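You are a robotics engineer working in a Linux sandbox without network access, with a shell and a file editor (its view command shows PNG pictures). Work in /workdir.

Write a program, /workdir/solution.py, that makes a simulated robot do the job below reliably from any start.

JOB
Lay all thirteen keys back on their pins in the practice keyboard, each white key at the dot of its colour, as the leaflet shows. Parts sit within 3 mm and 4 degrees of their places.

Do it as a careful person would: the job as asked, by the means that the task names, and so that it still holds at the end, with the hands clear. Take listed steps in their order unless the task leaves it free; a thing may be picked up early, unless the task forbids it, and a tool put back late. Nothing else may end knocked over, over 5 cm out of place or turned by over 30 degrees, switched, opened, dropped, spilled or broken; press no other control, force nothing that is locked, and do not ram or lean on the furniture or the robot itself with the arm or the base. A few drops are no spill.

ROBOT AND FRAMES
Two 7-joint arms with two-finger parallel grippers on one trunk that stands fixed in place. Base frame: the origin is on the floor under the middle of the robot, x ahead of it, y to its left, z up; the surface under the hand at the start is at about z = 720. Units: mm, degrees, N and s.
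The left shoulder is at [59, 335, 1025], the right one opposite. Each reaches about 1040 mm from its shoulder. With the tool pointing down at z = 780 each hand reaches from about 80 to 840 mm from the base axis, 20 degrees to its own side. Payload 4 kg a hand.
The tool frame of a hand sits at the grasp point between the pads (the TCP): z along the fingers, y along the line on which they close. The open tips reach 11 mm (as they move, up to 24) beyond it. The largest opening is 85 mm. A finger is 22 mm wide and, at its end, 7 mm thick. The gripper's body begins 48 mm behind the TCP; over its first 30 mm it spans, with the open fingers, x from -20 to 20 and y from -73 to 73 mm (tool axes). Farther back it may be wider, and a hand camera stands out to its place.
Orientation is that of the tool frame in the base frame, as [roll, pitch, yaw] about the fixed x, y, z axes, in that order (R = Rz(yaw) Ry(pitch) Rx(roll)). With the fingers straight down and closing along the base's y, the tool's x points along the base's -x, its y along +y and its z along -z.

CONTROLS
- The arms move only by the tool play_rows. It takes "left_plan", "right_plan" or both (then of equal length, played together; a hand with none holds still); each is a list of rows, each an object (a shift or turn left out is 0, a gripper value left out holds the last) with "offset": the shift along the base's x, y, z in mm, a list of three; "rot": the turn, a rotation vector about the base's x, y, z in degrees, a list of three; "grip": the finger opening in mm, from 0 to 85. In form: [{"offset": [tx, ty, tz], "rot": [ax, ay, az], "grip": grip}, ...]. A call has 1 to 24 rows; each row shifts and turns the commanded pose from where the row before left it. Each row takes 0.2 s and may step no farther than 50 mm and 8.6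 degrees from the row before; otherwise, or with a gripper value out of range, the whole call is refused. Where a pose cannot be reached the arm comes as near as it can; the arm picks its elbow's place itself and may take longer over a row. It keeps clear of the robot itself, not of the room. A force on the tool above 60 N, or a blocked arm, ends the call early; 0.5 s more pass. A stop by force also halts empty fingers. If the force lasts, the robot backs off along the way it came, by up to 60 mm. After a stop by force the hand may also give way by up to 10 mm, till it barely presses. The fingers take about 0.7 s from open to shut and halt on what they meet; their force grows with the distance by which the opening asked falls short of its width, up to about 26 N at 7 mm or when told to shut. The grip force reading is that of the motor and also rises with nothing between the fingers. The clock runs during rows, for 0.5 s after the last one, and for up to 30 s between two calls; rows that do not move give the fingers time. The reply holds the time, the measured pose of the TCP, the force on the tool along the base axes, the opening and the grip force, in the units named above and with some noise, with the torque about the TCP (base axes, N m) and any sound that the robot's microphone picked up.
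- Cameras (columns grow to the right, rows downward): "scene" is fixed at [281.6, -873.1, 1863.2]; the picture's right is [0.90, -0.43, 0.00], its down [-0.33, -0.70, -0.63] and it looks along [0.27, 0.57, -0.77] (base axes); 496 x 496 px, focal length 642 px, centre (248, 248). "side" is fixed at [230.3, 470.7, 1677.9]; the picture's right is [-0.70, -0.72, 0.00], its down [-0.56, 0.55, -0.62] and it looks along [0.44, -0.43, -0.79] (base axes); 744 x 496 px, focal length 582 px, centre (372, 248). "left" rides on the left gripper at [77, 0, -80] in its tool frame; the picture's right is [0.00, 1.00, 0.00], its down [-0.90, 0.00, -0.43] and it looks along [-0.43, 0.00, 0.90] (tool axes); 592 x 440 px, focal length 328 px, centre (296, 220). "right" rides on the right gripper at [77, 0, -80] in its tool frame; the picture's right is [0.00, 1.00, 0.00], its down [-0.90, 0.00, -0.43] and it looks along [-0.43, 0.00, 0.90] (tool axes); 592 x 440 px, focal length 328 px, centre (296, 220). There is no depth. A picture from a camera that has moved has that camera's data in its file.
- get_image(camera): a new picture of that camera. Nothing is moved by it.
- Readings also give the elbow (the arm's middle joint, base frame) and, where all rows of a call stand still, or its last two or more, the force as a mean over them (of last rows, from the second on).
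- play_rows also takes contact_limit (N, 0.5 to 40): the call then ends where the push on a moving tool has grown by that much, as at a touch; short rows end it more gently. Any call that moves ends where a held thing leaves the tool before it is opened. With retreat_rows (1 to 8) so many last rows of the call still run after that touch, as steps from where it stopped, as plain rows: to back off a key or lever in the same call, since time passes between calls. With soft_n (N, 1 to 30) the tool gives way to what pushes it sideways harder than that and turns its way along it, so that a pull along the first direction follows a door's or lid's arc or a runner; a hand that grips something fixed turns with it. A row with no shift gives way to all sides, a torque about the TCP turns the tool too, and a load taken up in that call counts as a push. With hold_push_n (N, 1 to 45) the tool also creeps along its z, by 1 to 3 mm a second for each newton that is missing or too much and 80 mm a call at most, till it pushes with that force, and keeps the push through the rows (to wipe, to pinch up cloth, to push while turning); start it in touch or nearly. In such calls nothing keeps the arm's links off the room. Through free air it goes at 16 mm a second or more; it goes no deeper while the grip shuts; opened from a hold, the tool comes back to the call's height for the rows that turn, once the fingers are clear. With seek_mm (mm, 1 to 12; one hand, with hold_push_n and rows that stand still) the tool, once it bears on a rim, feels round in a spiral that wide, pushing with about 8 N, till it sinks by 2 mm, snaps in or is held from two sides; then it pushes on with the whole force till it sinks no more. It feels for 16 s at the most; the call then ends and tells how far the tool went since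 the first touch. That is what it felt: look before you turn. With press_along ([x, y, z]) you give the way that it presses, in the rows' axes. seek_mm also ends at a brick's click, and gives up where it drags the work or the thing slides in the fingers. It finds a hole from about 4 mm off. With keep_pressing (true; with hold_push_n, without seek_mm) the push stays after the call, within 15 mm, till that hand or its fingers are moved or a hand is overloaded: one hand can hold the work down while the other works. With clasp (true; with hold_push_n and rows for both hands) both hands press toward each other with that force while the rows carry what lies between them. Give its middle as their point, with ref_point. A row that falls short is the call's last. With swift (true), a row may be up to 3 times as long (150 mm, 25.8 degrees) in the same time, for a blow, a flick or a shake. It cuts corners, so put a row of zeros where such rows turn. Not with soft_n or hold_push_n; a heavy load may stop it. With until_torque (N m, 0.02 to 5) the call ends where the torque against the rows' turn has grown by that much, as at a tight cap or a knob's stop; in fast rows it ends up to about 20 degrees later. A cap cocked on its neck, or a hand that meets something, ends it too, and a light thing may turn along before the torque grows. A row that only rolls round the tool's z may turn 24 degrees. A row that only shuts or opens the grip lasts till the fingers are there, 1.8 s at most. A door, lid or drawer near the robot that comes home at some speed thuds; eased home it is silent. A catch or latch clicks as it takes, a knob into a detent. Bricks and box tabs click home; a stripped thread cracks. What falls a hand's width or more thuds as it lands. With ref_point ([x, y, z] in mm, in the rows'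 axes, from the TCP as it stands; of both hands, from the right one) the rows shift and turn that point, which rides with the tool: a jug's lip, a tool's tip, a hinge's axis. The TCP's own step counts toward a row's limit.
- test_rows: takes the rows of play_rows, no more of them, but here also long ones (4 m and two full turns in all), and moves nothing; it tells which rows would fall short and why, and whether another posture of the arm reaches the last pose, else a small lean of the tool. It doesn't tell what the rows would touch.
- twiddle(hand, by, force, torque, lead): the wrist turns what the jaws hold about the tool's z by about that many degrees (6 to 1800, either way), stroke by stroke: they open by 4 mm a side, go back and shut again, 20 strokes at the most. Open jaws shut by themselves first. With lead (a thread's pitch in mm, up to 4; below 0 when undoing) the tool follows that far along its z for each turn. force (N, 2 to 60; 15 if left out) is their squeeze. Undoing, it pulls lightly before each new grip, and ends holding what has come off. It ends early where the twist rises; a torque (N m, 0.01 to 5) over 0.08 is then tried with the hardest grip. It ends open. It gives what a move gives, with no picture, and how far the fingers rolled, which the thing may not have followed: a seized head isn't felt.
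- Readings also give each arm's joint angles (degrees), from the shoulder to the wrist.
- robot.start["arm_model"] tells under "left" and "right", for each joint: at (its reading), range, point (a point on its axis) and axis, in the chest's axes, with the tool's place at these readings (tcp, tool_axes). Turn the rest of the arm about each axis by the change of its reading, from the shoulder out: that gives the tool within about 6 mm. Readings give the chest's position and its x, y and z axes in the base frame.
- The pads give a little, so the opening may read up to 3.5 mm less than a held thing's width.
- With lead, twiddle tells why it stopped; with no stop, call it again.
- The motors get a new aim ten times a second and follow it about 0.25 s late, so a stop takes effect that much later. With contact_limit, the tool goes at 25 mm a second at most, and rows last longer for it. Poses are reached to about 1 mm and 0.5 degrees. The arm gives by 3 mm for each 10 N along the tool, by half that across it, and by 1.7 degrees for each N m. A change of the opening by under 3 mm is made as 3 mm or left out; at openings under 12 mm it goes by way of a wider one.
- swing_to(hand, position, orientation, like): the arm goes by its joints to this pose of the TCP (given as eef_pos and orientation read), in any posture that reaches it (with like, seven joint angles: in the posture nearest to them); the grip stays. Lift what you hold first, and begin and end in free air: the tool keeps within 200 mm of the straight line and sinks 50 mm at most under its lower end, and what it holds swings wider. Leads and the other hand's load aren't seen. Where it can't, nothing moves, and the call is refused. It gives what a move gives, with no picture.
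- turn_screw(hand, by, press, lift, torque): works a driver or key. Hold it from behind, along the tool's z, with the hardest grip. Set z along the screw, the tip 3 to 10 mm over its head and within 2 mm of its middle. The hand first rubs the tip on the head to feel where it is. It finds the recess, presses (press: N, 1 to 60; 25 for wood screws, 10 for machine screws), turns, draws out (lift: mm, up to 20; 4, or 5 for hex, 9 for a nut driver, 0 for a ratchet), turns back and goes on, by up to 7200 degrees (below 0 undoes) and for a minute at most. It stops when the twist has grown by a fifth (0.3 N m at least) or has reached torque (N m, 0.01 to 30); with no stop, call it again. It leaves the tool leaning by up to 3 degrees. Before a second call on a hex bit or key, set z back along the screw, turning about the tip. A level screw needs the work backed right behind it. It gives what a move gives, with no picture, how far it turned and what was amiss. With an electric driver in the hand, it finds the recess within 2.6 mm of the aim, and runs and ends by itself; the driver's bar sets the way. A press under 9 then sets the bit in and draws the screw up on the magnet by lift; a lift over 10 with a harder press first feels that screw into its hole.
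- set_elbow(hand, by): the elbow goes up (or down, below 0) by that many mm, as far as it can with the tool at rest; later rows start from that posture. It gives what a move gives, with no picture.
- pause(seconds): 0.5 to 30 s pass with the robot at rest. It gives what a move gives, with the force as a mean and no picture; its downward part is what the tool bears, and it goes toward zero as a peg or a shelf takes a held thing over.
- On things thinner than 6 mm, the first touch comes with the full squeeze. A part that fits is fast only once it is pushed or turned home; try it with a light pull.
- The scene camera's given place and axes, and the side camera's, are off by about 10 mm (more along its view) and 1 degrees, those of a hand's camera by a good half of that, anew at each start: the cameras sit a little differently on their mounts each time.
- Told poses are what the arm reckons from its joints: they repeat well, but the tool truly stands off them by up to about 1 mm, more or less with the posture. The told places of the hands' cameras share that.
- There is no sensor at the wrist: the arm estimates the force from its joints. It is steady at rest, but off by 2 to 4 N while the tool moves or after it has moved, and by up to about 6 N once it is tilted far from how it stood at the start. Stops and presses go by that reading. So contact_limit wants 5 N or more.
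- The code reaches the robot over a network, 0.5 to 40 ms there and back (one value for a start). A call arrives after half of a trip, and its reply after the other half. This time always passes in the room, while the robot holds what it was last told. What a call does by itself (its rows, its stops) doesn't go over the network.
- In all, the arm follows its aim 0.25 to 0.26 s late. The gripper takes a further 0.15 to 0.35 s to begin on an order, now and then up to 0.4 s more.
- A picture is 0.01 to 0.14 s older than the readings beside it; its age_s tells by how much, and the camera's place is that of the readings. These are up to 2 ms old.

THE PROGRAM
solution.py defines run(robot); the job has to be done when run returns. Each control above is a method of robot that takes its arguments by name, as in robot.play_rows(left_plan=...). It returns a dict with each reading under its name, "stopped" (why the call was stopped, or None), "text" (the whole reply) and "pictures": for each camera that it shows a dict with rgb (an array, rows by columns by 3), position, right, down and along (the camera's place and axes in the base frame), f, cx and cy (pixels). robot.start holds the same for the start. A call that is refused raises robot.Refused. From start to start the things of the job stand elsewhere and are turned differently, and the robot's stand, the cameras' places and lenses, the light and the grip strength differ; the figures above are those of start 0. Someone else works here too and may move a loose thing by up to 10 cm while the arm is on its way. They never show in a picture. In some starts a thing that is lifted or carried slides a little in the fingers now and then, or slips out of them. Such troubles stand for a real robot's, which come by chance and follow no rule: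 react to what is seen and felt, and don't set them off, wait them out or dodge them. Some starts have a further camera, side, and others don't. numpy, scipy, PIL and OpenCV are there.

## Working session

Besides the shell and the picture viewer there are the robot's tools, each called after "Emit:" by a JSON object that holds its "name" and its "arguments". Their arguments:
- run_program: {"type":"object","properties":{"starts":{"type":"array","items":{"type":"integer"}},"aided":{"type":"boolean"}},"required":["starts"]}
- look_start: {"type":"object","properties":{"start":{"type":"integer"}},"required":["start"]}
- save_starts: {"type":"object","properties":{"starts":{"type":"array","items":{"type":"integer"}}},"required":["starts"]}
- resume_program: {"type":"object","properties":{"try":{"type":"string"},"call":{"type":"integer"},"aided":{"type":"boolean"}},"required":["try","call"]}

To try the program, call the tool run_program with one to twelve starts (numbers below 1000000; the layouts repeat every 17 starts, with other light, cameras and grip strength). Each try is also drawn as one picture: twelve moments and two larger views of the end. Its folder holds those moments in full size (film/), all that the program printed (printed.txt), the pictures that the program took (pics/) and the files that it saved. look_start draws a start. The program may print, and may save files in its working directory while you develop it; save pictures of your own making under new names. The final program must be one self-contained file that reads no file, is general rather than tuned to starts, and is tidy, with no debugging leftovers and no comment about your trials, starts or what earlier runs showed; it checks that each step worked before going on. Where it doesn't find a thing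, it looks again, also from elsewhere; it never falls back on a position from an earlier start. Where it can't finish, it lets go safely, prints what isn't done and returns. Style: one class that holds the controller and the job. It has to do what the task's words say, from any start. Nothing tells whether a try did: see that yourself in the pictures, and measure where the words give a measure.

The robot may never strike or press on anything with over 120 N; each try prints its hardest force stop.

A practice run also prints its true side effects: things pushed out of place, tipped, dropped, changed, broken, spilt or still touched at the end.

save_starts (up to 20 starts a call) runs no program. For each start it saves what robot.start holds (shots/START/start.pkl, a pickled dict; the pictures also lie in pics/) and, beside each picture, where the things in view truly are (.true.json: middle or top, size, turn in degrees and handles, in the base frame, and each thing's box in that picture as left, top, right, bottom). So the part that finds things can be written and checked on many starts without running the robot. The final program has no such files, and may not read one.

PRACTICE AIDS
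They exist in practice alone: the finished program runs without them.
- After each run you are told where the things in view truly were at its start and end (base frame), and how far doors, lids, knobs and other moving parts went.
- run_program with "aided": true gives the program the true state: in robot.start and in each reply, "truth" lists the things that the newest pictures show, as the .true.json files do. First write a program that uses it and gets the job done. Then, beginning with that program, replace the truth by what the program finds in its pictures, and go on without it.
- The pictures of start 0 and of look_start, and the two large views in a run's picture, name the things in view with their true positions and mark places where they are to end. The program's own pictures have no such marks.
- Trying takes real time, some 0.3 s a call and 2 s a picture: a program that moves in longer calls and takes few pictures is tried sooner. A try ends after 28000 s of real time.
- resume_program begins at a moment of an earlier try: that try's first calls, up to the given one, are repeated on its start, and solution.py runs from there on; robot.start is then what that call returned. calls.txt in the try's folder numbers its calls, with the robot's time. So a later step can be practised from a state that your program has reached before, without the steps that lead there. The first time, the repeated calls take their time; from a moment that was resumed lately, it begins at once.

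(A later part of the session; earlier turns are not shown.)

```bash
cd /workdir; cut -c1-220 runs/013_start37/dev.txt | grep -v -e on_pins -e 'frame_in.*-> <' -e 'sits.*True' -e 'inspect.*True' | awk '/^#15[0-9]/{p=1} p' | head -130
```

```text
#157 t292 check_hold(right, view157) -> True s=1.00 n=44 w=11.9 F=[-0.5, -0.6, 1.2] <40.2 -0.4 28.7|-180.0 -20.0 0.1>
#157 t292 take(F/0<772.6 -557.1 720.0|0.0 -0.0 -1.3> s=1.00 n=110, plan(right c=20.1 tip=[48.  0.  7.] 180.0 -20.0 0.0>)) -> True s=1.00 n=44 w=11.9 q=[-12.4, 71.2, 22.0, 43.3, -33.8, 51.1, 32.9]
#159 t294 check_hold(right, view159) -> False s=0.39 n=42 w=11.9 F=[-1.3, -0.2, -1.3] <40.2 -0.4 28.7|-180.0 -20.0 0.1>
   STOP #160 stopped in row 5 (right hand): the held thing left the tool; the commanded pose is now the
#160 t295 move(right, <812.6 -558.0 830.7|-180.0 -20.0 -1.3>) -> False at <794.7 -453.5 831.8|179.9 -20.2 -1.2> q=[-0.9, 58.2, 24.4, 58.2, -32.0, 49.2, 27.2] F=[-0.6, 0.4, 1.1]
#160 t295 lower_onto_pins(right, 5) -> False 
#160 t295 lay(F/0<772.6 -557.1 720.0|0.0 -0.0 -1.3> s=1.00 n=110, plan(right c=20.1 tip=[48.  0.  7.] 180.0 -20.0 0.0>)) -> False 
   fallen [162, 164, 166]: F/3<768.7 -487.2 719.9|0.5 -0.2 -3.6> s=1.00 n=93 -> F/3<768.7 -487.0 719.9|0.6 -0.1 -3.7> s=0.97 n=93 merit 0.97
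#166 t305 search_at([ 740.47 -456.9   720.  ]) -> None missing []; high C/0(642,-376,3) A/0(681,-283,-3) black/0(724,-322,-5) black/0(687,-520,-3) black/0(741,66,-4) G/0(669,175,-8) B/0(651,117,-1) F/3(755,-481,-4)
#166 t305 next_action() -> [relay F/3<768.7 -487.0 719.9|0.6 -0.1 -3.7> s=0.97 n=93 plan(right c=10.6 tip=[41.  0.  5.] 180.0 -15.0 0.0>)] 
#174 t317 check_hold(right, view174) -> True s=1.00 n=37 w=18.0 F=[-0.6, -1.5, 0.8] <35.0 -0.4 27.4|180.0 -15.0 0.3>
#174 t317 take(F/3<768.8 -485.8 719.9|0.6 -0.1 -3.7> s=0.97 n=93, plan(right c=10.6 tip=[41.  0.  5.] 180.0 -15.0 0.0>)) -> True s=1.00 n=37 w=18.0 q=[-5.2, 70.2, 25.0, 45.2, -32.2, 54.7, 23.7]
#176 t319 check_hold(right, view176) -> False s=0.06 n=38 w=18.0 F=[0.1, -0.3, 0.3] <35.0 -0.4 27.4|180.0 -15.0 0.3>
#178 t321 check_hold(right, view178) -> False s=0.49 n=43 w=18.0 F=[-0.1, -1.2, -0.5] <35.0 -0.4 27.4|180.0 -15.0 0.3>
#182 t328 relay(F/3<768.8 -485.8 719.9|0.6 -0.1 -3.7> s=0.97 n=93, plan(right c=10.6 tip=[41.  0.  5.] 180.0 -15.0 0.0>)) -> True 
   fallen [184, 186, 188]: F/3<727.7 -463.8 719.2|-0.8 -0.4 -1.1> s=1.00 n=101 -> F/3<727.5 -463.4 719.5|1.1 -0.2 -1.2> s=0.97 n=92 merit 0.97
#188 t340 search_at([ 713.23 -456.84  720.  ]) -> None missing []; high C/0(642,-376,3) A/0(681,-283,-3) black/0(724,-322,-5) black/0(687,-520,-3) black/0(741,66,-4) G/0(669,175,-8) B/0(651,117,-1) F/3(714,-458,-1)
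#188 t340 next_action() -> [relay F/3<727.5 -463.4 719.5|1.1 -0.2 -1.2> s=0.97 n=92 plan(right c=10.0 tip=[25.  0.  6.] 180.0 -20.0 0.0>)] 
#196 t351 check_hold(right, view196) -> True s=1.00 n=42 w=18.0 F=[0.0, 0.1, 0.4] <17.3 -0.4 27.4|180.0 -20.0 0.4>
#196 t351 take(F/3<727.4 -462.1 719.6|1.1 -0.2 -1.1> s=0.97 n=92, plan(right c=10.0 tip=[25.  0.  6.] 180.0 -20.0 0.0>)) -> True s=1.00 n=42 w=18.0 q=[-5.1, 58.7, 16.5, 73.8, -35.5, 33.1, 37.3]
#198 t353 check_hold(right, view198) -> False s=0.52 n=47 w=18.0 F=[-0.6, -0.3, 1.1] <17.3 -0.4 27.4|180.0 -20.0 0.4>
#200 t355 check_hold(right, view200) -> False s=0.56 n=47 w=18.0 F=[-0.4, -0.2, 0.9] <17.3 -0.4 27.4|180.0 -20.0 0.4>
#204 t362 relay(F/3<727.4 -462.1 719.6|1.1 -0.2 -1.1> s=0.97 n=92, plan(right c=10.0 tip=[25.  0.  6.] 180.0 -20.0 0.0>)) -> True 
   fallen [206, 208, 210]: F/3<727.1 -463.8 719.6|-0.5 -0.0 -0.9> s=1.00 n=101 -> F/3<727.1 -463.3 719.7|1.1 -0.2 -1.0> s=0.93 n=92 merit 0.93
#210 t374 search_at([ 712.82 -457.29  720.  ]) -> None missing []; high C/0(642,-376,3) A/0(681,-283,-3) black/0(724,-322,-5) black/0(687,-520,-3) black/0(741,66,-4) G/0(669,175,-8) B/0(651,117,-1) F/3(713,-458,-1)
#210 t374 next_action() -> [roll F/3<727.1 -463.3 719.7|1.1 -0.2 -1.0> s=0.93 n=92 plan(right c=18.8 tip=[ 0. 10. 10.] 180.0 -55.0 -90.0>)] 
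#213 t386 swing(right, <688.1 -442.7 910.0|-179.7 -53.9 -91.2>) -> True 
#221 t394 check_hold(right, view221) -> True s=0.85 n=71 w=18.0 F=[-1.2, 0.0, 1.1] <0.8 29.7 16.3|-177.0 -54.9 -92.6>
#221 t394 take(F/3<727.3 -463.2 719.7|1.1 -0.1 -1.0> s=0.93 n=92, plan(right c=18.8 tip=[ 0. 10. 10.] 180.0 -55.0 -90.0>)) -> True s=0.85 n=71 w=18.0 q=[12.9, 81.8, 3.0, 38.4, 49.5, 81.3, -121.0]
#225 t404 roll(F/3<727.3 -463.2 719.7|1.1 -0.1 -1.0> s=0.93 n=92, plan(right c=18.8 tip=[ 0. 10. 10.] 180.0 -55.0 -90.0>)) -> True 
#227 t409 search_at([ 713.43 -455.49  720.  ]) -> None missing []; high C/0(642,-376,3) A/0(681,-283,-3) F/0(715,-452,-2) black/0(724,-322,-5) black/0(687,-520,-3) black/0(741,66,-4) G/0(669,175,-8) B/0(651,117,-1)
#227 t409 next_action() -> [lay{'place': 5} F/0<729.4 -447.3 720.0|-0.0 -0.0 -2.5> s=1.00 n=123 plan(right c=20.1 tip=[52.  0.  6.] 180.0 -15.0 0.0>)] 
#235 t422 check_hold(right, view235) -> True s=1.00 n=38 w=11.9 F=[0.2, 0.4, 3.9] <46.0 -0.4 28.1|-180.0 -15.2 0.2>
#235 t422 take(F/0<729.4 -445.6 720.0|-0.0 0.0 -2.5> s=1.00 n=123, plan(right c=20.1 tip=[52.  0.  6.] 180.0 -15.0 0.0>)) -> True s=1.00 n=38 w=11.9 q=[-25.9, 70.6, -42.5, 56.7, 48.7, 52.1, -16.7]
#237 t424 check_hold(right, view237) -> False s=0.35 n=42 w=11.9 F=[1.0, -0.4, 0.3] <46.0 -0.4 28.1|-180.0 -15.2 0.2>
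#239 t428 check_hold(right, view239) -> True s=0.85 n=38 w=11.9 F=[-0.7, -0.8, 0.1] <45.9 -0.4 28.2|-180.0 -15.4 0.2>
#242 t432 check_hold(right, view242) -> True s=1.00 n=38 w=11.9 F=[0.5, 0.0, -0.3] <45.9 -0.4 28.0|-180.0 -15.3 0.3>
#242 t432 lower_onto_pins(right, 5) -> True 
#246 t437 lay(F/0<729.4 -445.6 720.0|-0.0 0.0 -2.5> s=1.00 n=123, plan(right c=20.1 tip=[52.  0.  6.] 180.0 -15.0 0.0>)) -> True 
#246 t437 next_action() -> [lay{'place': 6} black/0<751.1 65.2 720.0|0.0 -0.0 -3.8> s=1.00 n=76 plan(right c=18.6 tip=[23.  0.  8.] 180.0 -30.0 0.0>)] 
#254 t448 check_hold(right, view254) -> True s=0.88 n=55 w=11.9 F=[0.3, -0.8, 1.5] <11.4 -0.5 28.5|-180.0 -30.3 0.5>
#254 t448 take(black/0<751.5 66.5 720.0|0.0 -0.0 -4.4> s=1.00 n=76, plan(right c=18.6 tip=[23.  0.  8.] 180.0 -30.0 0.0>)) -> True s=0.88 n=55 w=11.9 q=[28.3, 74.8, -27.7, 43.3, 60.1, 51.7, -69.3]
#256 t450 check_hold(right, view256) -> False s=0.43 n=55 w=11.9 F=[-0.6, 0.7, -0.1] <11.4 -0.5 28.5|-180.0 -30.3 0.5>
#258 t453 check_hold(right, view258) -> True s=0.91 n=55 w=11.9 F=[-0.5, 0.2, 0.7] <14.2 -0.6 25.9|-179.9 -26.5 0.5>
#261 t456 check_hold(right, view261) -> True s=0.99 n=55 w=11.9 F=[-3.5, -0.5, 3.3] <11.9 -0.6 29.0|-180.0 -29.4 0.5>
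#261 t456 lower_onto_pins(right, 6) -> True 
#265 t463 lay(black/0<751.5 66.5 720.0|0.0 -0.0 -4.4> s=1.00 n=76, plan(right c=18.6 tip=[23.  0.  8.] 180.0 -30.0 0.0>)) -> True 
#265 t463 next_action() -> [lay{'place': 7} G/0<683.3 174.4 720.0|-0.0 -0.0 -7.9> s=1.00 n=115 plan(left c=21.1 tip=[48.  0.  9.] 180.0 -35.0 0.0>)] 
#268 t473 swing(right, <396.1 -438.9 1003.1|180.0 -10.0 -15.0>) -> True 
#276 t486 check_hold(left, view276) -> True s=1.00 n=42 w=11.9 F=[-1.4, -0.9, 0.9] <35.2 0.2 28.7|180.0 -35.0 0.0>
#276 t486 take(G/0<682.1 174.7 720.0|0.0 -0.0 -7.8> s=1.00 n=115, plan(left c=21.1 tip=[48.  0.  9.] 180.0 -35.0 0.0>)) -> True s=1.00 n=42 w=11.9 q=[20.6, 53.9, 7.9, 95.6, 10.1, -3.8, -20.2]
#278 t488 check_hold(left, view278) -> False s=0.40 n=55 w=11.9 F=[-0.9, -0.9, -0.3] <35.2 0.2 28.7|180.0 -35.0 0.0>
#280 t491 check_hold(left, view280) -> True s=0.95 n=42 w=11.9 F=[-0.7, -1.7, 0.5] <35.3 0.1 28.7|-180.0 -35.0 0.0>
#283 t495 check_hold(left, view283) -> True s=1.00 n=42 w=11.9 F=[-0.5, -1.4, 0.7] <35.3 0.2 28.7|-180.0 -35.0 -0.2>
#283 t495 lower_onto_pins(left, 7) -> True 
#287 t501 lay(G/0<682.1 174.7 720.0|0.0 -0.0 -7.8> s=1.00 n=115, plan(left c=21.1 tip=[48.  0.  9.] 180.0 -35.0 0.0>)) -> True 
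#287 t501 next_action() -> [lay{'place': 8} black/0<734.3 -322.5 720.0|0.0 -0.0 -4.9> s=1.00 n=79 plan(right c=20.2 tip=[55.  0.  7.] 180.0 -20.0 0.0>)] 
#296 t518 check_hold(right, view296) -> True s=1.00 n=27 w=11.9 F=[-1.3, 0.6, 0.3] <46.7 -0.3 28.6|-180.0 -20.0 0.2>
#296 t518 take(black/0<732.7 -321.0 720.0|0.0 -0.0 -5.0> s=1.00 n=79, plan(right c=20.2 tip=[55.  0.  7.] 180.0 -20.0 0.0>)) -> True s=1.00 n=27 w=11.9 q=[1.1, 60.4, -0.4, 67.4, 5.0, 32.4, -9.8]
   STOP #297 stopped in row 4 (right hand): the held thing left the tool; the commanded pose is now the
#297 t520 move(right, <779.4 -325.1 830.6|180.0 -20.0 -4.9>) -> False at <778.9 -324.7 806.7|179.8 -20.0 -4.8> q=[0.9, 55.5, -0.8, 66.3, 4.7, 38.4, -9.3] F=[-0.8, 0.2, 1.7]
#297 t520 lower_onto_pins(right, 8) -> False 
#297 t520 lay(black/0<732.7 -321.0 720.0|0.0 -0.0 -5.0> s=1.00 n=79, plan(right c=20.2 tip=[55.  0.  7.] 180.0 -20.0 0.0>)) -> False 
#299 t522 search_at([ 722.48 -319.41  720.  ]) -> None missing []; black/0(725,-321,-5) A/0(681,-283,-3) high C/0(642,-376,3) black/0(687,-520,-3) B/0(651,117,-1)
#299 t522 next_action() -> [lay{'place': 8} black/0<734.5 -321.5 720.0|-0.0 -0.0 -5.5> s=1.00 n=91 plan(right c=24.0 tip=[55.  0.  5.] 180.0 -10.0 0.0>)] 
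#307 t539 check_hold(right, view307) -> True s=1.00 n=32 w=11.9 F=[1.0, 0.8, 0.9] <51.2 -0.4 28.6|-180.0 -10.1 0.1>
#307 t539 take(black/0<734.2 -320.2 720.0|-0.0 -0.0 -5.6> s=1.00 n=91, plan(right c=24.0 tip=[55.  0.  5.] 180.0 -10.0 0.0>)) -> True s=1.00 n=32 w=11.9 q=[0.3, 67.1, -1.1, 48.4, 2.6, 54.4, -7.6]
#309 t541 check_hold(right, view309) -> False s=0.51 n=45 w=11.9 F=[1.7, -0.7, -0.5] <51.2 -0.4 28.6|-180.0 -10.1 0.1>
#311 t544 check_hold(right, view311) -> True s=0.72 n=46 w=11.9 F=[0.2, -1.4, -0.1] <50.7 -0.4 29.0|-180.0 3.7 -0.1>
   STOP #313 stopped in row 4 (right hand): the force on the tool changed by as much as was asked; the 
#313 t548 move(right, <764.6 -160.6 789.7|-180.0 3.7 -1.7>) -> False at <763.1 -161.6 809.5|180.0 1.1 -1.7> q=[13.3, 81.5, 1.4, 2.6, -1.6, 97.0, -14.9] F=[1.2, -1.0, 1.0]
#314 t548 check_hold(right, view314) -> True s=0.79 n=44 w=11.9 F=[1.2, -1.0, 1.0] <51.7 -0.3 30.0|-180.0 4.0 0.0>
#316 t550 check_hold(right, view316) -> True s=0.86 n=48 w=11.9 F=[1.0, -2.1, -0.3] <50.6 -0.7 29.1|-180.0 7.2 0.7>
#317 t551 move(right, <763.7 -162.0 831.1|-180.0 7.2 -1.0>) -> False at <760.6 -162.5 834.3|179.9 0.9 -1.7> q=[13.4, 79.6, 5.9, 2.2, -6.0, 99.1, -14.9] F=[1.1, -2.1, -0.2]
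#317 t551 lower_onto_pins(right, 8) -> False 
#319 t552 check_hold(right, view319) -> True s=0.74 n=47 w=11.9 F=[1.4, -1.0, -0.7] <50.9 -0.7 29.5|-180.0 7.1 0.8>
#320 t553 move(right, <764.3 -162.7 831.6|-180.0 7.1 -1.6>) -> False at <759.5 -163.1 836.8|180.0 1.1 -1.7> q=[13.3, 79.8, 6.0, 1.3, -6.2, 99.9, -14.8] F=[1.3, -0.9, -0.8]
#321 t557 move(right, <784.8 -325.9 749.5|-180.0 7.1 -4.9>) -> False at <767.3 -219.4 804.7|-179.2 2.7 -2.2> q=[8.6, 82.2, 29.8, 1.0, -31.0, 99.5, -10.5] F=[1.6, 2.6, 1.5]
#323 t560 move(right, <767.3 -219.4 854.7|-179.2 2.7 -2.2>) -> False at <765.2 -223.3 829.1|-179.7 2.5 -2.6> q=[8.7, 79.9, 30.5, 2.1, -31.2, 100.8, -10.4] F=[0.0, -0.9, -0.5]
#325 t563 locate_frame(right, [ 668.11 -134.02  720.  ]) -> True <668.1 -134.9 720.0|0.0 0.0 -1.4>
#325 t563 lay(black/0<734.2 -320.2 720.0|-0.0 -0.0 -5.6> s=1.00 n=91, plan(right c=24.0 tip=[55.  0.  5.] 180.0 -10.0 0.0>)) -> False 
   fallen [327, 329, 331]: black/0<719.5 -215.0 751.3|2.3 11.9 -2.8> s=1.00 n=88 -> black/0<713.3 -216.6 774.0|-0.1 16.7 -2.5> s=0.78 n=77 merit 0.78
#331 t577 search_at([ 707.8  -215.29  720.  ]) -> None missing []; A/0(679,-283,-3) high C/0(642,-376,3) black/0(687,-520,-3) B/0(651,117,-1) black/0(708,-216,-2)
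#331 t577 next_action() -> [relay black/0<713.3 -216.6 774.0|-0.1 16.7 -2.5> s=0.78 n=77 plan(right c=17.8 tip=[23.  0.  6.] 180.0 -15.0 0.0>)] 
#339 t588 check_hold(right, view339) -> True s=0.94 n=55 w=11.9 F=[0.2, 0.5, 0.7] <17.1 -0.3 28.2|-180.0 -14.8 0.1>
#339 t588 take(black/0<713.5 -215.8 773.9|-0.1 16.7 -2.6> s=0.78 n=77, plan(right c=17.8 tip=[23.  0.  6.] 180.0 -15.0 0.0>)) -> True s=0.94 n=55 w=11.9 q=[17.0, 69.3, 29.7, 36.3, -28.2, 80.3, -2.3]
#341 t590 check_hold(right, view341) -> False s=0.46 n=58 w=14.8 F=[-1.6, -0.7, -9.7] <17.1 -0.3 28.2|-180.0 -14.8 0.1>
   STOP #342 stopped in row 12 (right hand): the held thing left the tool; the commanded pose is now th
#342 t593 move(right, <730.7 -216.6 843.7|-180.0 -14.8 -2.7>) -> False at <729.7 -337.0 844.2|-179.7 -14.9 -52.6> q=[25.3, 59.8, 49.4, 62.8, -34.0, 62.0, -36.6] F=[1.3, -0.8, 0.4]
#344 t596 relay(black/0<713.5 -215.8 773.9|-0.1 16.7 -2.6> s=0.78 n=77, plan(right c=17.8 tip=[23.  0.  6.] 180.0 -15.0 0.0>)) -> True 
   fallen [346, 348, 350]: black/0<765.8 -175.5 750.2|-11.5 -0.9 -22.9> s=0.96 n=76 -> black/0<765.1 -175.8 751.3|-11.2 0.1 -22.4> s=0.59 n=79 merit 0.59
   fallen [346, 352, 354]: A/0<713.6 -243.1 768.7|-9.2 1.5 -22.5> s=0.95 n=99 -> A/0<714.6 -242.7 764.9|-9.9 0.2 -22.9> s=0.76 n=101 merit 0.50
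   fallen [346, 356, 358]: A/0<731.7 -204.0 755.3|-8.3 -1.5 -23.8> s=0.89 n=112 -> A/0<730.1 -205.0 758.1|-8.8 0.1 -23.0> s=0.78 n=106 merit 0.38
#358 t622 search_at([ 713.54 -315.32  720.  ]) -> None missing ['A', 'black']; high C/0(642,-376,3) black/0(687,-520,-3) B/0(651,117,-1)
   fallen [360, 362, 364]: black/0<764.8 -174.9 750.5|-8.7 -0.4 -22.7> s=1.00 n=79 -> black/0<764.3 -175.3 751.3|-10.5 0.2 -22.5> s=0.67 n=80 merit 0.67
   fallen [360, 366, 368]: high C/0<731.3 -207.7 767.2|4.2 8.4 -22.8> s=0.60 n=123 -> high C/0<727.7 -208.7 758.3|-5.7 0.0 -23.1> s=0.50 n=104 merit 0.12
#368 t642 search_at([ 715.2  -185.33  720.  ]) -> None missing ['A', 'high C']; black/0(687,-520,-3) B/0(651,117,-1) black/0(756,-169,-22)
   fallen [370, 372, 374]: A/2<753.4 -176.7 713.1|-3.2 -0.8 -22.0> s=0.63 n=115 -> A/2<749.6 -189.7 728.4|-8.4 -1.5 -22.3> s=0.33 n=109 merit 0.33
#374 t654 search_at([ 711.88 -445.31  720.  ]) -> None missing ['A']; black/0(687,-520,-3) high C/0(642,-376,3) B/0(651,117,-1) black/0(756,-169,-22)
   fallen [376, 378, 380]: A/0<714.9 -241.1 764.8|-8.0 -0.2 -23.0> s=0.98 n=103 -> A/0<714.4 -242.6 765.3|-9.7 -0.2 -22.9> s=0.73 n=102 merit 0.47
   fallen [376, 382, 384]: A/2<716.5 -233.6 734.5|1.2 11.0 -21.5> s=0.77 n=107 -> A/2<717.5 -231.5 738.5|18.8 12.1 -19.8> s=0.11 n=113 merit 0.11
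#384 t674 search_at([ 823.53 -316.72  720.  ]) -> None missing ['A']; black/0(687,-520,-3) high C/0(642,-376,3) B/0(651,117,-1) black/0(756,-169,-22)
#386 t677 search_at([ 603.55 -313.92  720.  ]) -> None missing ['A']; black/0(687,-520,-3) high C/0(641,-376,3) B/0(651,117,-1) black/0(756,-169,-22)
   fallen [388, 390, 392]: A/0<760.7 -174.2 712.0|-3.5 2.4 -21.2> s=0.76 n=97 -> A/0<746.1 -188.0 732.3|-7.7 0.5 -22.8> s=0.39 n=106 merit 0.33
#392 t693 search_at([ 666.82 -451.8   720.  ]) -> None missing ['A']; black/0(687,-520,-3) high C/0(641,-376,3) B/0(651,117,-1) black/0(756,-169,-22)
   fallen [395, 397, 399]: A/0<643.9 9.6 790.9|-8.8 8.0 83.2> s=0.59 n=103 -> A/0<641.1 7.9 752.7|2.8 3.3 82.8> s=0.27 n=109 merit 0.20
#399 t709 search_at([674.21 128.15 720.  ]) -> None missing ['A']; black/0(687,-520,-3) high C/0(641,-376,3) B/0(651,117,-1) black/0(756,-169,-22)
#401 t713 search_at([676.75 328.14 720.  ]) -> None missing ['A']; black/0(687,-520,-3) high C/0(641,-376,3) B/0(651,117,-1) black/0(756,-169,-22)
#403 t717 search_at([675.48 228.15 720.  ]) -> None missing ['A']; black/0(687,-520,-3) high C/0(641,-376,3) B/0(651,117,-1) black/0(756,-169,-22)
#405 t721 search_at([678.28 448.13 720.  ]) -> None missing ['A']; black/0(687,-520,-3) high C/0(641,-376,3) B/0(651,117,-1) black/0(756,-169,-22)
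   fallen [408, 410, 412]: A/0<732.8 -203.8 754.3|-8.0 -1.7 -24.1> s=0.86 n=113 -> A/0<730.1 -205.3 758.0|-8.7 0.1 -23.0> s=0.73 n=106 merit 0.33
   fallen [408, 414, 416]: A/0<715.2 -242.9 764.6|-9.5 -0.2 -23.2> s=0.76 n=115 -> A/0<714.9 -242.9 764.8|-9.9 0.1 -23.0> s=0.63 n=106 merit 0.37
   fallen [408, 418, 420]: A/2<751.6 -191.0 724.4|-3.0 -6.3 -27.3> s=0.74 n=113 -> A/2<734.5 -208.7 740.0|-32.8 -12.4 -26.9> s=-0.04 n=105 merit -0.04
#420 t749 search_at([ 668.1  -351.81  720.  ]) -> None missing ['A']; black/0(687,-520,-3) high C/0(641,-376,3) B/0(651,117,-1) black/0(756,-169,-22)
#422 t753 search_at([ 665.17 -581.79  720.  ]) -> None missing ['A']; black/0(687,-520,-3) high C/0(641,-376,3) B/0(651,117,-1) black/0(756,-169,-22)
#424 t758 search_at([ 670.9  -131.83  720.  ]) -> None missing ['A', 'high C']; black/0(687,-520,-3) B/0(651,117,-1) black/0(756,-169,-22)
#426 t766 search_at([ 800.89 -133.48  720.  ]) -> None missing ['A', 'high C']; black/0(687,-520,-3) B/0(651,117,-1) black/0(756,-169,-22)
   fallen [428, 430, 432]: A/2<755.6 -147.2 738.9|-3.8 1.5 -21.1> s=0.66 n=112 -> A/2<749.9 -153.6 750.8|-11.1 0.4 -22.9> s=0.37 n=106 merit 0.37
#432 t786 search_at([ 797.96 -363.46  720.  ]) -> None missing ['A']; black/0(687,-520,-3) B/0(651,117,-1) high C/0(641,-375,3) black/0(756,-169,-22)
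#434 t790 search_at([ 795.16 -583.44  720.  ]) -> None missing ['A']; black/0(687,-520,-3) B/0(651,117,-1) high C/0(641,-375,3) black/0(756,-169,-22)
#436 t796 search_at([ 570.9  -130.55  720.  ]) -> None missing ['A']; black/0(687,-520,-3) B/0(651,117,-1) high C/0(641,-375,3) black/0(756,-169,-22)
#438 t802 search_at([ 567.98 -360.53  720.  ]) -> None missing ['A']; black/0(687,-520,-3) high C/0(641,-377,3) B/0(651,117,-1) black/0(756,-169,-22)
#440 t808 search_at([ 565.17 -580.52  720.  ]) -> None missing ['A']; black/0(687,-520,-3) high C/0(641,-377,3) B/0(651,117,-1) black/0(756,-169,-22)
#443 t816 search_at([806.87 336.48 720.  ]) -> None missing ['A']; black/0(687,-520,-3) high C/0(641,-377,3) B/0(651,117,-1) black/0(756,-169,-22)
   fallen [445, 447, 449]: A/0<749.4 -154.0 750.6|-10.7 0.2 -22.0> s=0.80 n=115 -> A/0<748.7 -153.9 749.9|-9.7 0.2 -22.1> s=0.71 n=103 merit 0.31
   fallen [445, 451, 453]: A/2<761.5 -186.0 707.3|5.3 -2.1 -20.3> s=0.62 n=115 -> A/2<760.7 -181.5 711.9|6.7 -2.6 -19.9> s=0.18 n=113 merit 0.18
#453 t833 search_at([803.81  96.5  720.  ]) -> None missing ['A']; black/0(687,-520,-3) high C/0(641,-377,3) B/0(651,117,-1) black/0(756,-169,-22)
   fallen [455, 457, 459]: A/1<618.3 518.9 765.0|-1.7 2.4 88.9> s=0.55 n=84 -> A/1<629.2 536.0 740.7|-23.4 -3.5 90.9> s=0.13 n=93 merit 0.13
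#459 t845 search_at([576.89 339.41 720.  ]) -> None missing ['A']; black/0(687,-520,-3) high C/0(641,-377,3) B/0(651,117,-1) black/0(756,-169,-22)
   fallen [461, 463, 465]: A/0<574.7 -177.4 731.2|2.1 -4.5 73.1> s=0.62 n=82 -> A/0<579.4 -184.7 754.3|-33.6 9.9 70.0> s=0.25 n=98 merit 0.06
```

View /workdir/runs/013_start37/film.png

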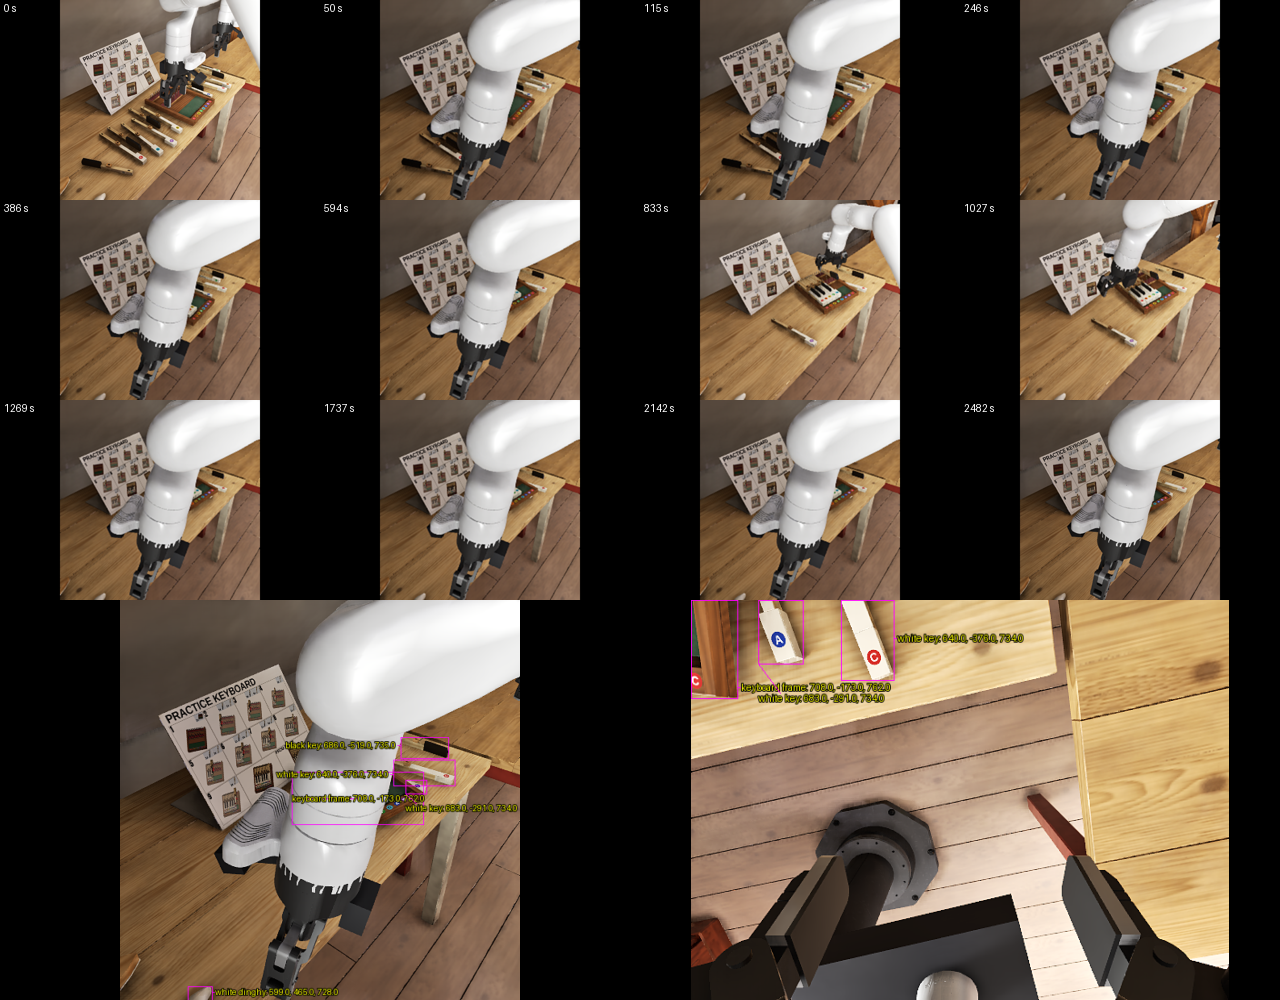

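```bash
cd /workdir && wc -l src/*.py && cat src/a_model.py
```

```text
  303 src/a_model.py
  314 src/b_vision.py
  907 src/c_job.py
   77 src/dev.py
 1601 total
"""Lays the thirteen keys on their pins in the practice keyboard, in the leaflet's order.

Poses are 4 x 4 matrices; units are mm and degrees. The frame's own axes have their origin on the
table under its middle, x towards the back rail and y to the left. A key's own axes have their
origin at the lower mouth of its balance hole, x towards its tail and z up.
"""
from functools import cache, partial
from itertools import product
from types import SimpleNamespace as Record

import cv2
import numpy as np
from scipy import ndimage, optimize, spatial
from scipy.spatial.transform import Rotation

# ---------------------------------------------------------------- the keyboard

NOTES = ["low C", "C#", "D", "D#", "E", "F", "F#", "G", "G#", "A", "A#", "B", "high C"]
BLACK = "black"
KINDS = [BLACK if "#" in note else note for note in NOTES]
WHITES = [kind for kind in KINDS if kind != BLACK]
DOT_COLOURS = [(215, 30, 35), (240, 140, 40), (235, 220, 60), (60, 175, 70),
               (100, 205, 230), (40, 65, 190), (150, 65, 190), (215, 30, 35)]
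DOT_Y = [82.25 - 23.5 * i for i in range(8)]
PIN_Y = ([94 - 14.1 * (i + 0.5) for i in range(5)]
         + [23.5 - 94 / 7 * (i + 0.5) for i in range(7)] + [-82.25])
PIN_X = [46.5 if kind == BLACK else 25.5 for kind in KINDS]
GUIDE_X = 122.5                      # the row of guide pins on the back rail
RAIL_TOP, SEAT_TOP, GUIDE_TOP, PIN_TOP = 25.0, 26.0, 56.0, 60.0
LEVER_TOP, IVORY_TOP, BUTTON_TOP, EBONY_TOP = 18.0, 20.0, 28.0, 31.0

# Colour differences (inside less outside) by which edges are told.
LIGHT, DARK = (1, 1, 1), (-1, -1, -1)
IVORY, REDDER, GREENER = (-0.2, 0.2, 1), (0.55, -0.85, 0.1), (-1, 1, 0)

# ---------------------------------------------------------------- the robot

HANDS = ("left", "right")
TABLE = 720.0
FINGER_TIP = 23.5                    # beyond the TCP, with the jaws nearly shut
FINGER_HALF = 11.0


def pose(x=0.0, y=0.0, z=0.0, yaw=0.0, pitch=0.0, roll=0.0):
    matrix = np.eye(4)
    matrix[:3, :3] = Rotation.from_euler("xyz", [roll, pitch, yaw], degrees=True).as_matrix()
    matrix[:3, 3] = x, y, z
    return matrix


def nudged(matrix, steps):
    """The pose shifted by step[:3] and turned by the rotation vector step[3:], in its own axes.

    Many steps give many poses.
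    """
    steps = np.asarray(steps, float)
    change = np.tile(np.eye(4), (*steps.shape[:-1], 1, 1))
    change[..., :3, :3] = Rotation.from_rotvec(steps[..., 3:], degrees=True).as_matrix()
    change[..., :3, 3] = steps[..., :3]
    return matrix @ change


def step_between(first, second):
    """The step that nudges the first pose to the second."""
    change = inverse(first) @ second
    return np.r_[change[:3, 3], Rotation.from_matrix(change[:3, :3]).as_rotvec(degrees=True)]


def inverse(matrix):
    return np.linalg.inv(matrix)


def carried(matrix, points):
    """The points as one pose, or each of many poses, places them."""
    shift = matrix[:3, 3] if matrix.ndim == 2 else matrix[:, None, :3, 3]
    return np.asarray(points, float) @ np.swapaxes(matrix[..., :3, :3], -1, -2) + shift


def at_height(matrix, z):
    matrix = matrix.copy()
    matrix[2, 3] = z
    return matrix


def raised(matrix, by):
    return at_height(matrix, matrix[2, 3] + by)


def bearing(vector):
    return np.degrees(np.arctan2(vector[1], vector[0]))


def wrapped(angle):
    return (angle + 180) % 360 - 180


def unit(vectors):
    vectors = np.asarray(vectors, float)
    return vectors / (np.linalg.norm(vectors, axis=-1, keepdims=True) + 1e-9)


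def lattice(*axes):
    return np.stack(np.meshgrid(*axes, indexing="ij"), -1).reshape(-1, len(axes)).astype(float)


def span(half, step):
    count = int(round(half / step))
    return np.arange(-count, count + 1) * step


# ---------------------------------------------------------------- shapes
# A shape has boxes (which hide things and stand in the way) and samples of its edges. A sample
# is a point, the way into the face it bounds, the colour difference across it, and whether it
# counts only where the edge is an outline against what lies behind.

def box(x0, x1, y0, y1, z0, z1):
    return np.array([[x0, y0, z0], [x1, y1, z1]], float)


def rectangle(x0, x1, y0, y1, z, contrast, sides="fblr", gap=6.0, outline=False):
    """Samples on the front, back, left and right edges of a level rectangle."""
    edges = {"f": ((x0, y0), (x0, y1), (1, 0)), "b": ((x1, y0), (x1, y1), (-1, 0)),
             "l": ((x0, y1), (x1, y1), (0, -1)), "r": ((x0, y0), (x1, y0), (0, 1))}
    samples = []
    for side in sides:
        start, end, inward = np.array(edges[side], float)
        count = max(3, int(np.linalg.norm(end - start) / gap))
        for share in np.arange(1, count + 1) / (count + 1):
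            samples.append([*(start + share * (end - start)), z, *inward, 0, *unit(contrast), outline])
    return samples


def circle(x, y, z, radius, contrast, count=8):
    angles = np.arange(count) * 2 * np.pi / count
    return [[x + radius * c, y + radius * s, z, -c, -s, 0, *unit(contrast), False]
            for c, s in zip(np.cos(angles), np.sin(angles))]


def slot(x, y, z, half=2.4):
    return rectangle(x - 2.1 - half, x + 2.1 + half, y - half, y + half, z, DARK, gap=1.8)


def box_tops(boxes, gap):
    """Points on the tops of the boxes, at most gap apart."""
    return np.vstack([lattice(*(np.linspace(low[i], high[i], int((high[i] - low[i]) / gap) + 2) for i in (0, 1)),
                              [high[2]]) for low, high in boxes])


def make_shape(boxes, samples, **more):
    samples = np.array(samples, float).reshape(-1, 10)
    return Record(boxes=np.array(boxes), footprint=box_tops(boxes, 8) * (1, 1, 0), tops=box_tops(boxes, 1.5),
                  points=samples[:, :3], inward=samples[:, 3:6], contrast=samples[:, 6:9],
                  outline=samples[:, 9] > 0, **more)


def some_edges(shape, which):
    """The same shape with only some of its edge samples."""
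    chosen = {name: vars(shape)[name][which] for name in ("points", "inward", "contrast", "outline")}
    return Record(**{**vars(shape), **chosen})


def key_shape(kind, quarter):
    """A key that has rolled so many quarter turns, with its lever centred on y = 0 and resting on z = 0.

    Its mark is the dark spot near its tail, its grips are the parts with parallel sides, and wood and
    finish are points on its bare lever and on its ebony or ivory.
    """
    place, black = KINDS.index(kind), kind == BLACK
    guide = GUIDE_X - PIN_X[place]
    tail = guide + 14
    half = 6.0 if black else 11.15 if kind == "high C" else 6.45 if place < 5 else 6.1
    head_y = 0.0 if black else DOT_Y[WHITES.index(kind)] - PIN_Y[place]
    width, height = (LEVER_TOP, 2 * half) if quarter % 2 else (2 * half, LEVER_TOP)
    roll = pose(z=height / 2, roll=90 * quarter) @ pose(z=-LEVER_TOP / 2)

    def part(*bounds):
        return np.sort(carried(roll, box(*bounds)), axis=0)

    def face(bounds, contrast, sides, outline=False):
        (x0, y0, _), (x1, y1, z) = bounds
        return rectangle(x0, x1, y0, y1, z, contrast, sides, outline=outline)

    def patch(bounds):
        (x0, y0, _), (x1, y1, z) = bounds
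        return lattice(np.arange(x0 + 6, x1 - 4, 6), (y0 + y1) / 2 + np.array([-1.5, 1.5]), [z])

    button = part(-9, 9, -5.5, 5.5, LEVER_TOP, BUTTON_TOP)
    samples = face(part(12, tail, -half, half, 0, LEVER_TOP), LIGHT, "blr")
    if black:
        front, neck, contrast = -110.0, -32.0, DARK
        finish = part(-104, neck, -4.6, 4.6, LEVER_TOP, EBONY_TOP)
        head = part(front, neck, -half, half, 0, EBONY_TOP if quarter % 2 else LEVER_TOP)
    else:
        front, neck, contrast = -139.0, -91.0, IVORY
        finish = part(neck, -11, -half, half, LEVER_TOP, IVORY_TOP)
        head = part(front, neck, head_y - 11.15, head_y + 11.15, 0, IVORY_TOP)
    if quarter == 0:
        mark = (guide, 0, height)
        samples += slot(0, 0, BUTTON_TOP) + slot(*mark) + face(finish, contrast, "fblr" if black else "blr", black)
        if not black:
            samples += face(head, IVORY, "flr", True)
            samples += circle(-119, head_y, IVORY_TOP, 7.6, np.subtract(DOT_COLOURS[WHITES.index(kind)], 235))
    else:
        samples += face(head, contrast, "flr", True) + face(head, contrast, "b", head[1, 2] > height + 2)
        samples += face(part(neck, -12, -half, half, 0, LEVER_TOP if quarter == 2 or black else IVORY_TOP), LIGHT, "lr")
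        if quarter == 2:
            mark = (guide, 0, height)
            samples += slot(0, 0, height, 3.6) + slot(*mark, 3.6)
        else:
            mark = (tail - 33, 0, height)
            samples += circle(*mark, 5.2, DARK, 12) + face(button, LIGHT, "fb" + "r-l"[quarter - 1])
    lever = part(neck, tail, -half, half, 0, LEVER_TOP)
    grips = [lever, head]
    if quarter % 2:
        grips = [part(10, tail, -half, half, 0, LEVER_TOP), head, part(neck, -11, -half, half, 0, IVORY_TOP)]
    return make_shape([lever, head, finish, button], samples, grips=grips,
                      kind=kind, quarter=quarter, width=width, height=height, front=front, tail=tail,
                      guide=guide, head_y=head_y, mark=np.array(mark),
                      wood=patch(part(10, tail - 40, -half, half, 0, LEVER_TOP)),
                      finish=patch(head if quarter else finish))


SHAPES = {(kind, quarter): key_shape(kind, quarter) for kind in [BLACK, *WHITES] for quarter in range(4)}
KEYS = {kind: SHAPES[kind, 0] for kind in KINDS}


def seat(place):
    """A key's pose on its pins, in the frame's axes."""
    return pose(PIN_X[place], PIN_Y[place], SEAT_TOP)


@cache
def frame_shape(seated):
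    """The frame with the keys of the given places on their pins."""
    boxes = [box(-144, 144, 96, 110, 0, 29.4), box(-144, 144, -110, -96, 0, 29.4),
             box(-144, -117, -96, 96, 0, 24), box(-107, -44, -96, 96, 0, 17),
             box(19, 54, -96, 96, 0, RAIL_TOP), box(109, 135.5, -96, 96, 0, RAIL_TOP)]
    samples = rectangle(19, 54, -94, 94, RAIL_TOP, REDDER, "fb")
    samples += rectangle(109, 135.5, -94, 94, RAIL_TOP, REDDER, "f")
    samples += rectangle(-107, -43.8, -94, 94, 17, GREENER, "b")
    samples += rectangle(-144, 144, 96, 109.8, 29.4, REDDER, "fbl", outline=True)
    samples += rectangle(-144, 144, -109.8, -96, 29.4, REDDER, "fbr", outline=True)
    for y, colour in zip(DOT_Y, DOT_COLOURS):
        samples += circle(-130, y, 24.3, 7.9, np.subtract(colour, (150, 90, 55)), 12)
    for place, (x, y) in enumerate(zip(PIN_X, PIN_Y)):
        if place in seated:
            boxes += list(KEYS[KINDS[place]].boxes + (x, y, SEAT_TOP))
            samples += slot(x, y, SEAT_TOP + BUTTON_TOP) + slot(GUIDE_X, y, SEAT_TOP + LEVER_TOP)
        for pin_x, top in ((x, PIN_TOP), (GUIDE_X, GUIDE_TOP)):
            boxes.append(box(pin_x - 1.8, pin_x + 1.8, y - 1.8, y + 1.8, RAIL_TOP, top))
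            if place not in seated:
                samples += circle(pin_x, y, top + 0.3, 1.0, IVORY, 4)
    return make_shape(boxes, samples)


def gripper_shape(opening, margin):
    """What of the gripper its own camera sees, in the tool's axes."""
    tip, inner = FINGER_TIP - 13 * (opening / 85) ** 3 + margin, opening / 2 - margin / 3
    side = np.array([box(-11 - margin, 11 + margin, inner, inner + 8 + margin, tip - 40, tip),
                     box(-11 - margin, 11 + margin, inner + 7, inner + 20 + margin, tip - 40, tip - 5),
                     box(-15 - margin, 15 + margin, inner, 78, -80, tip - 40)])
    return make_shape([*side, *np.sort(side * (1, -1, 1), axis=1)], [])


def thing(shape, where):
    return Record(shape=shape, pose=where)


def about(shape, point):
    """The same shape with its origin moved to the point."""
    return Record(**{**vars(shape), "boxes": shape.boxes - point, "points": shape.points - point})


def middle(item):
    return carried(item.pose, (item.shape.boxes[:, 0].min(0) + item.shape.boxes[:, 1].max(0)) / 2)


def spine(key):
    return carried(key.pose, lattice(np.arange(key.shape.front, key.shape.tail, 5), [0], [key.shape.height / 2]))


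def corners(item):
    return carried(item.pose, np.vstack([lattice(*bounds.T) for bounds in item.shape.boxes]))


def gap_between(first, second):
    """About how far apart two things are as seen from above."""
    return spatial.distance.cdist(*(carried(item.pose, item.shape.footprint)[:, :2] for item in (first, second))).min()


def put_on_table(shape, where):
    """The pose raised or lowered until the shape just touches the table."""
    return raised(where, TABLE - corners(thing(shape, where))[:, 2].min())


def levelled(where):
    return pose(*where[:3, 3], bearing(where[:2, 0]))


def lies_flat(key):
    """Whether the key lies on the bare table, as against leaning or lying on something."""
    pitch, roll = np.degrees(np.abs(key.pose[2, :2]))
    return pitch < (3.5, 3.5, 7, 3.5)[key.shape.quarter] and roll < 8 and corners(key)[:, 2].min() < TABLE + 4
```

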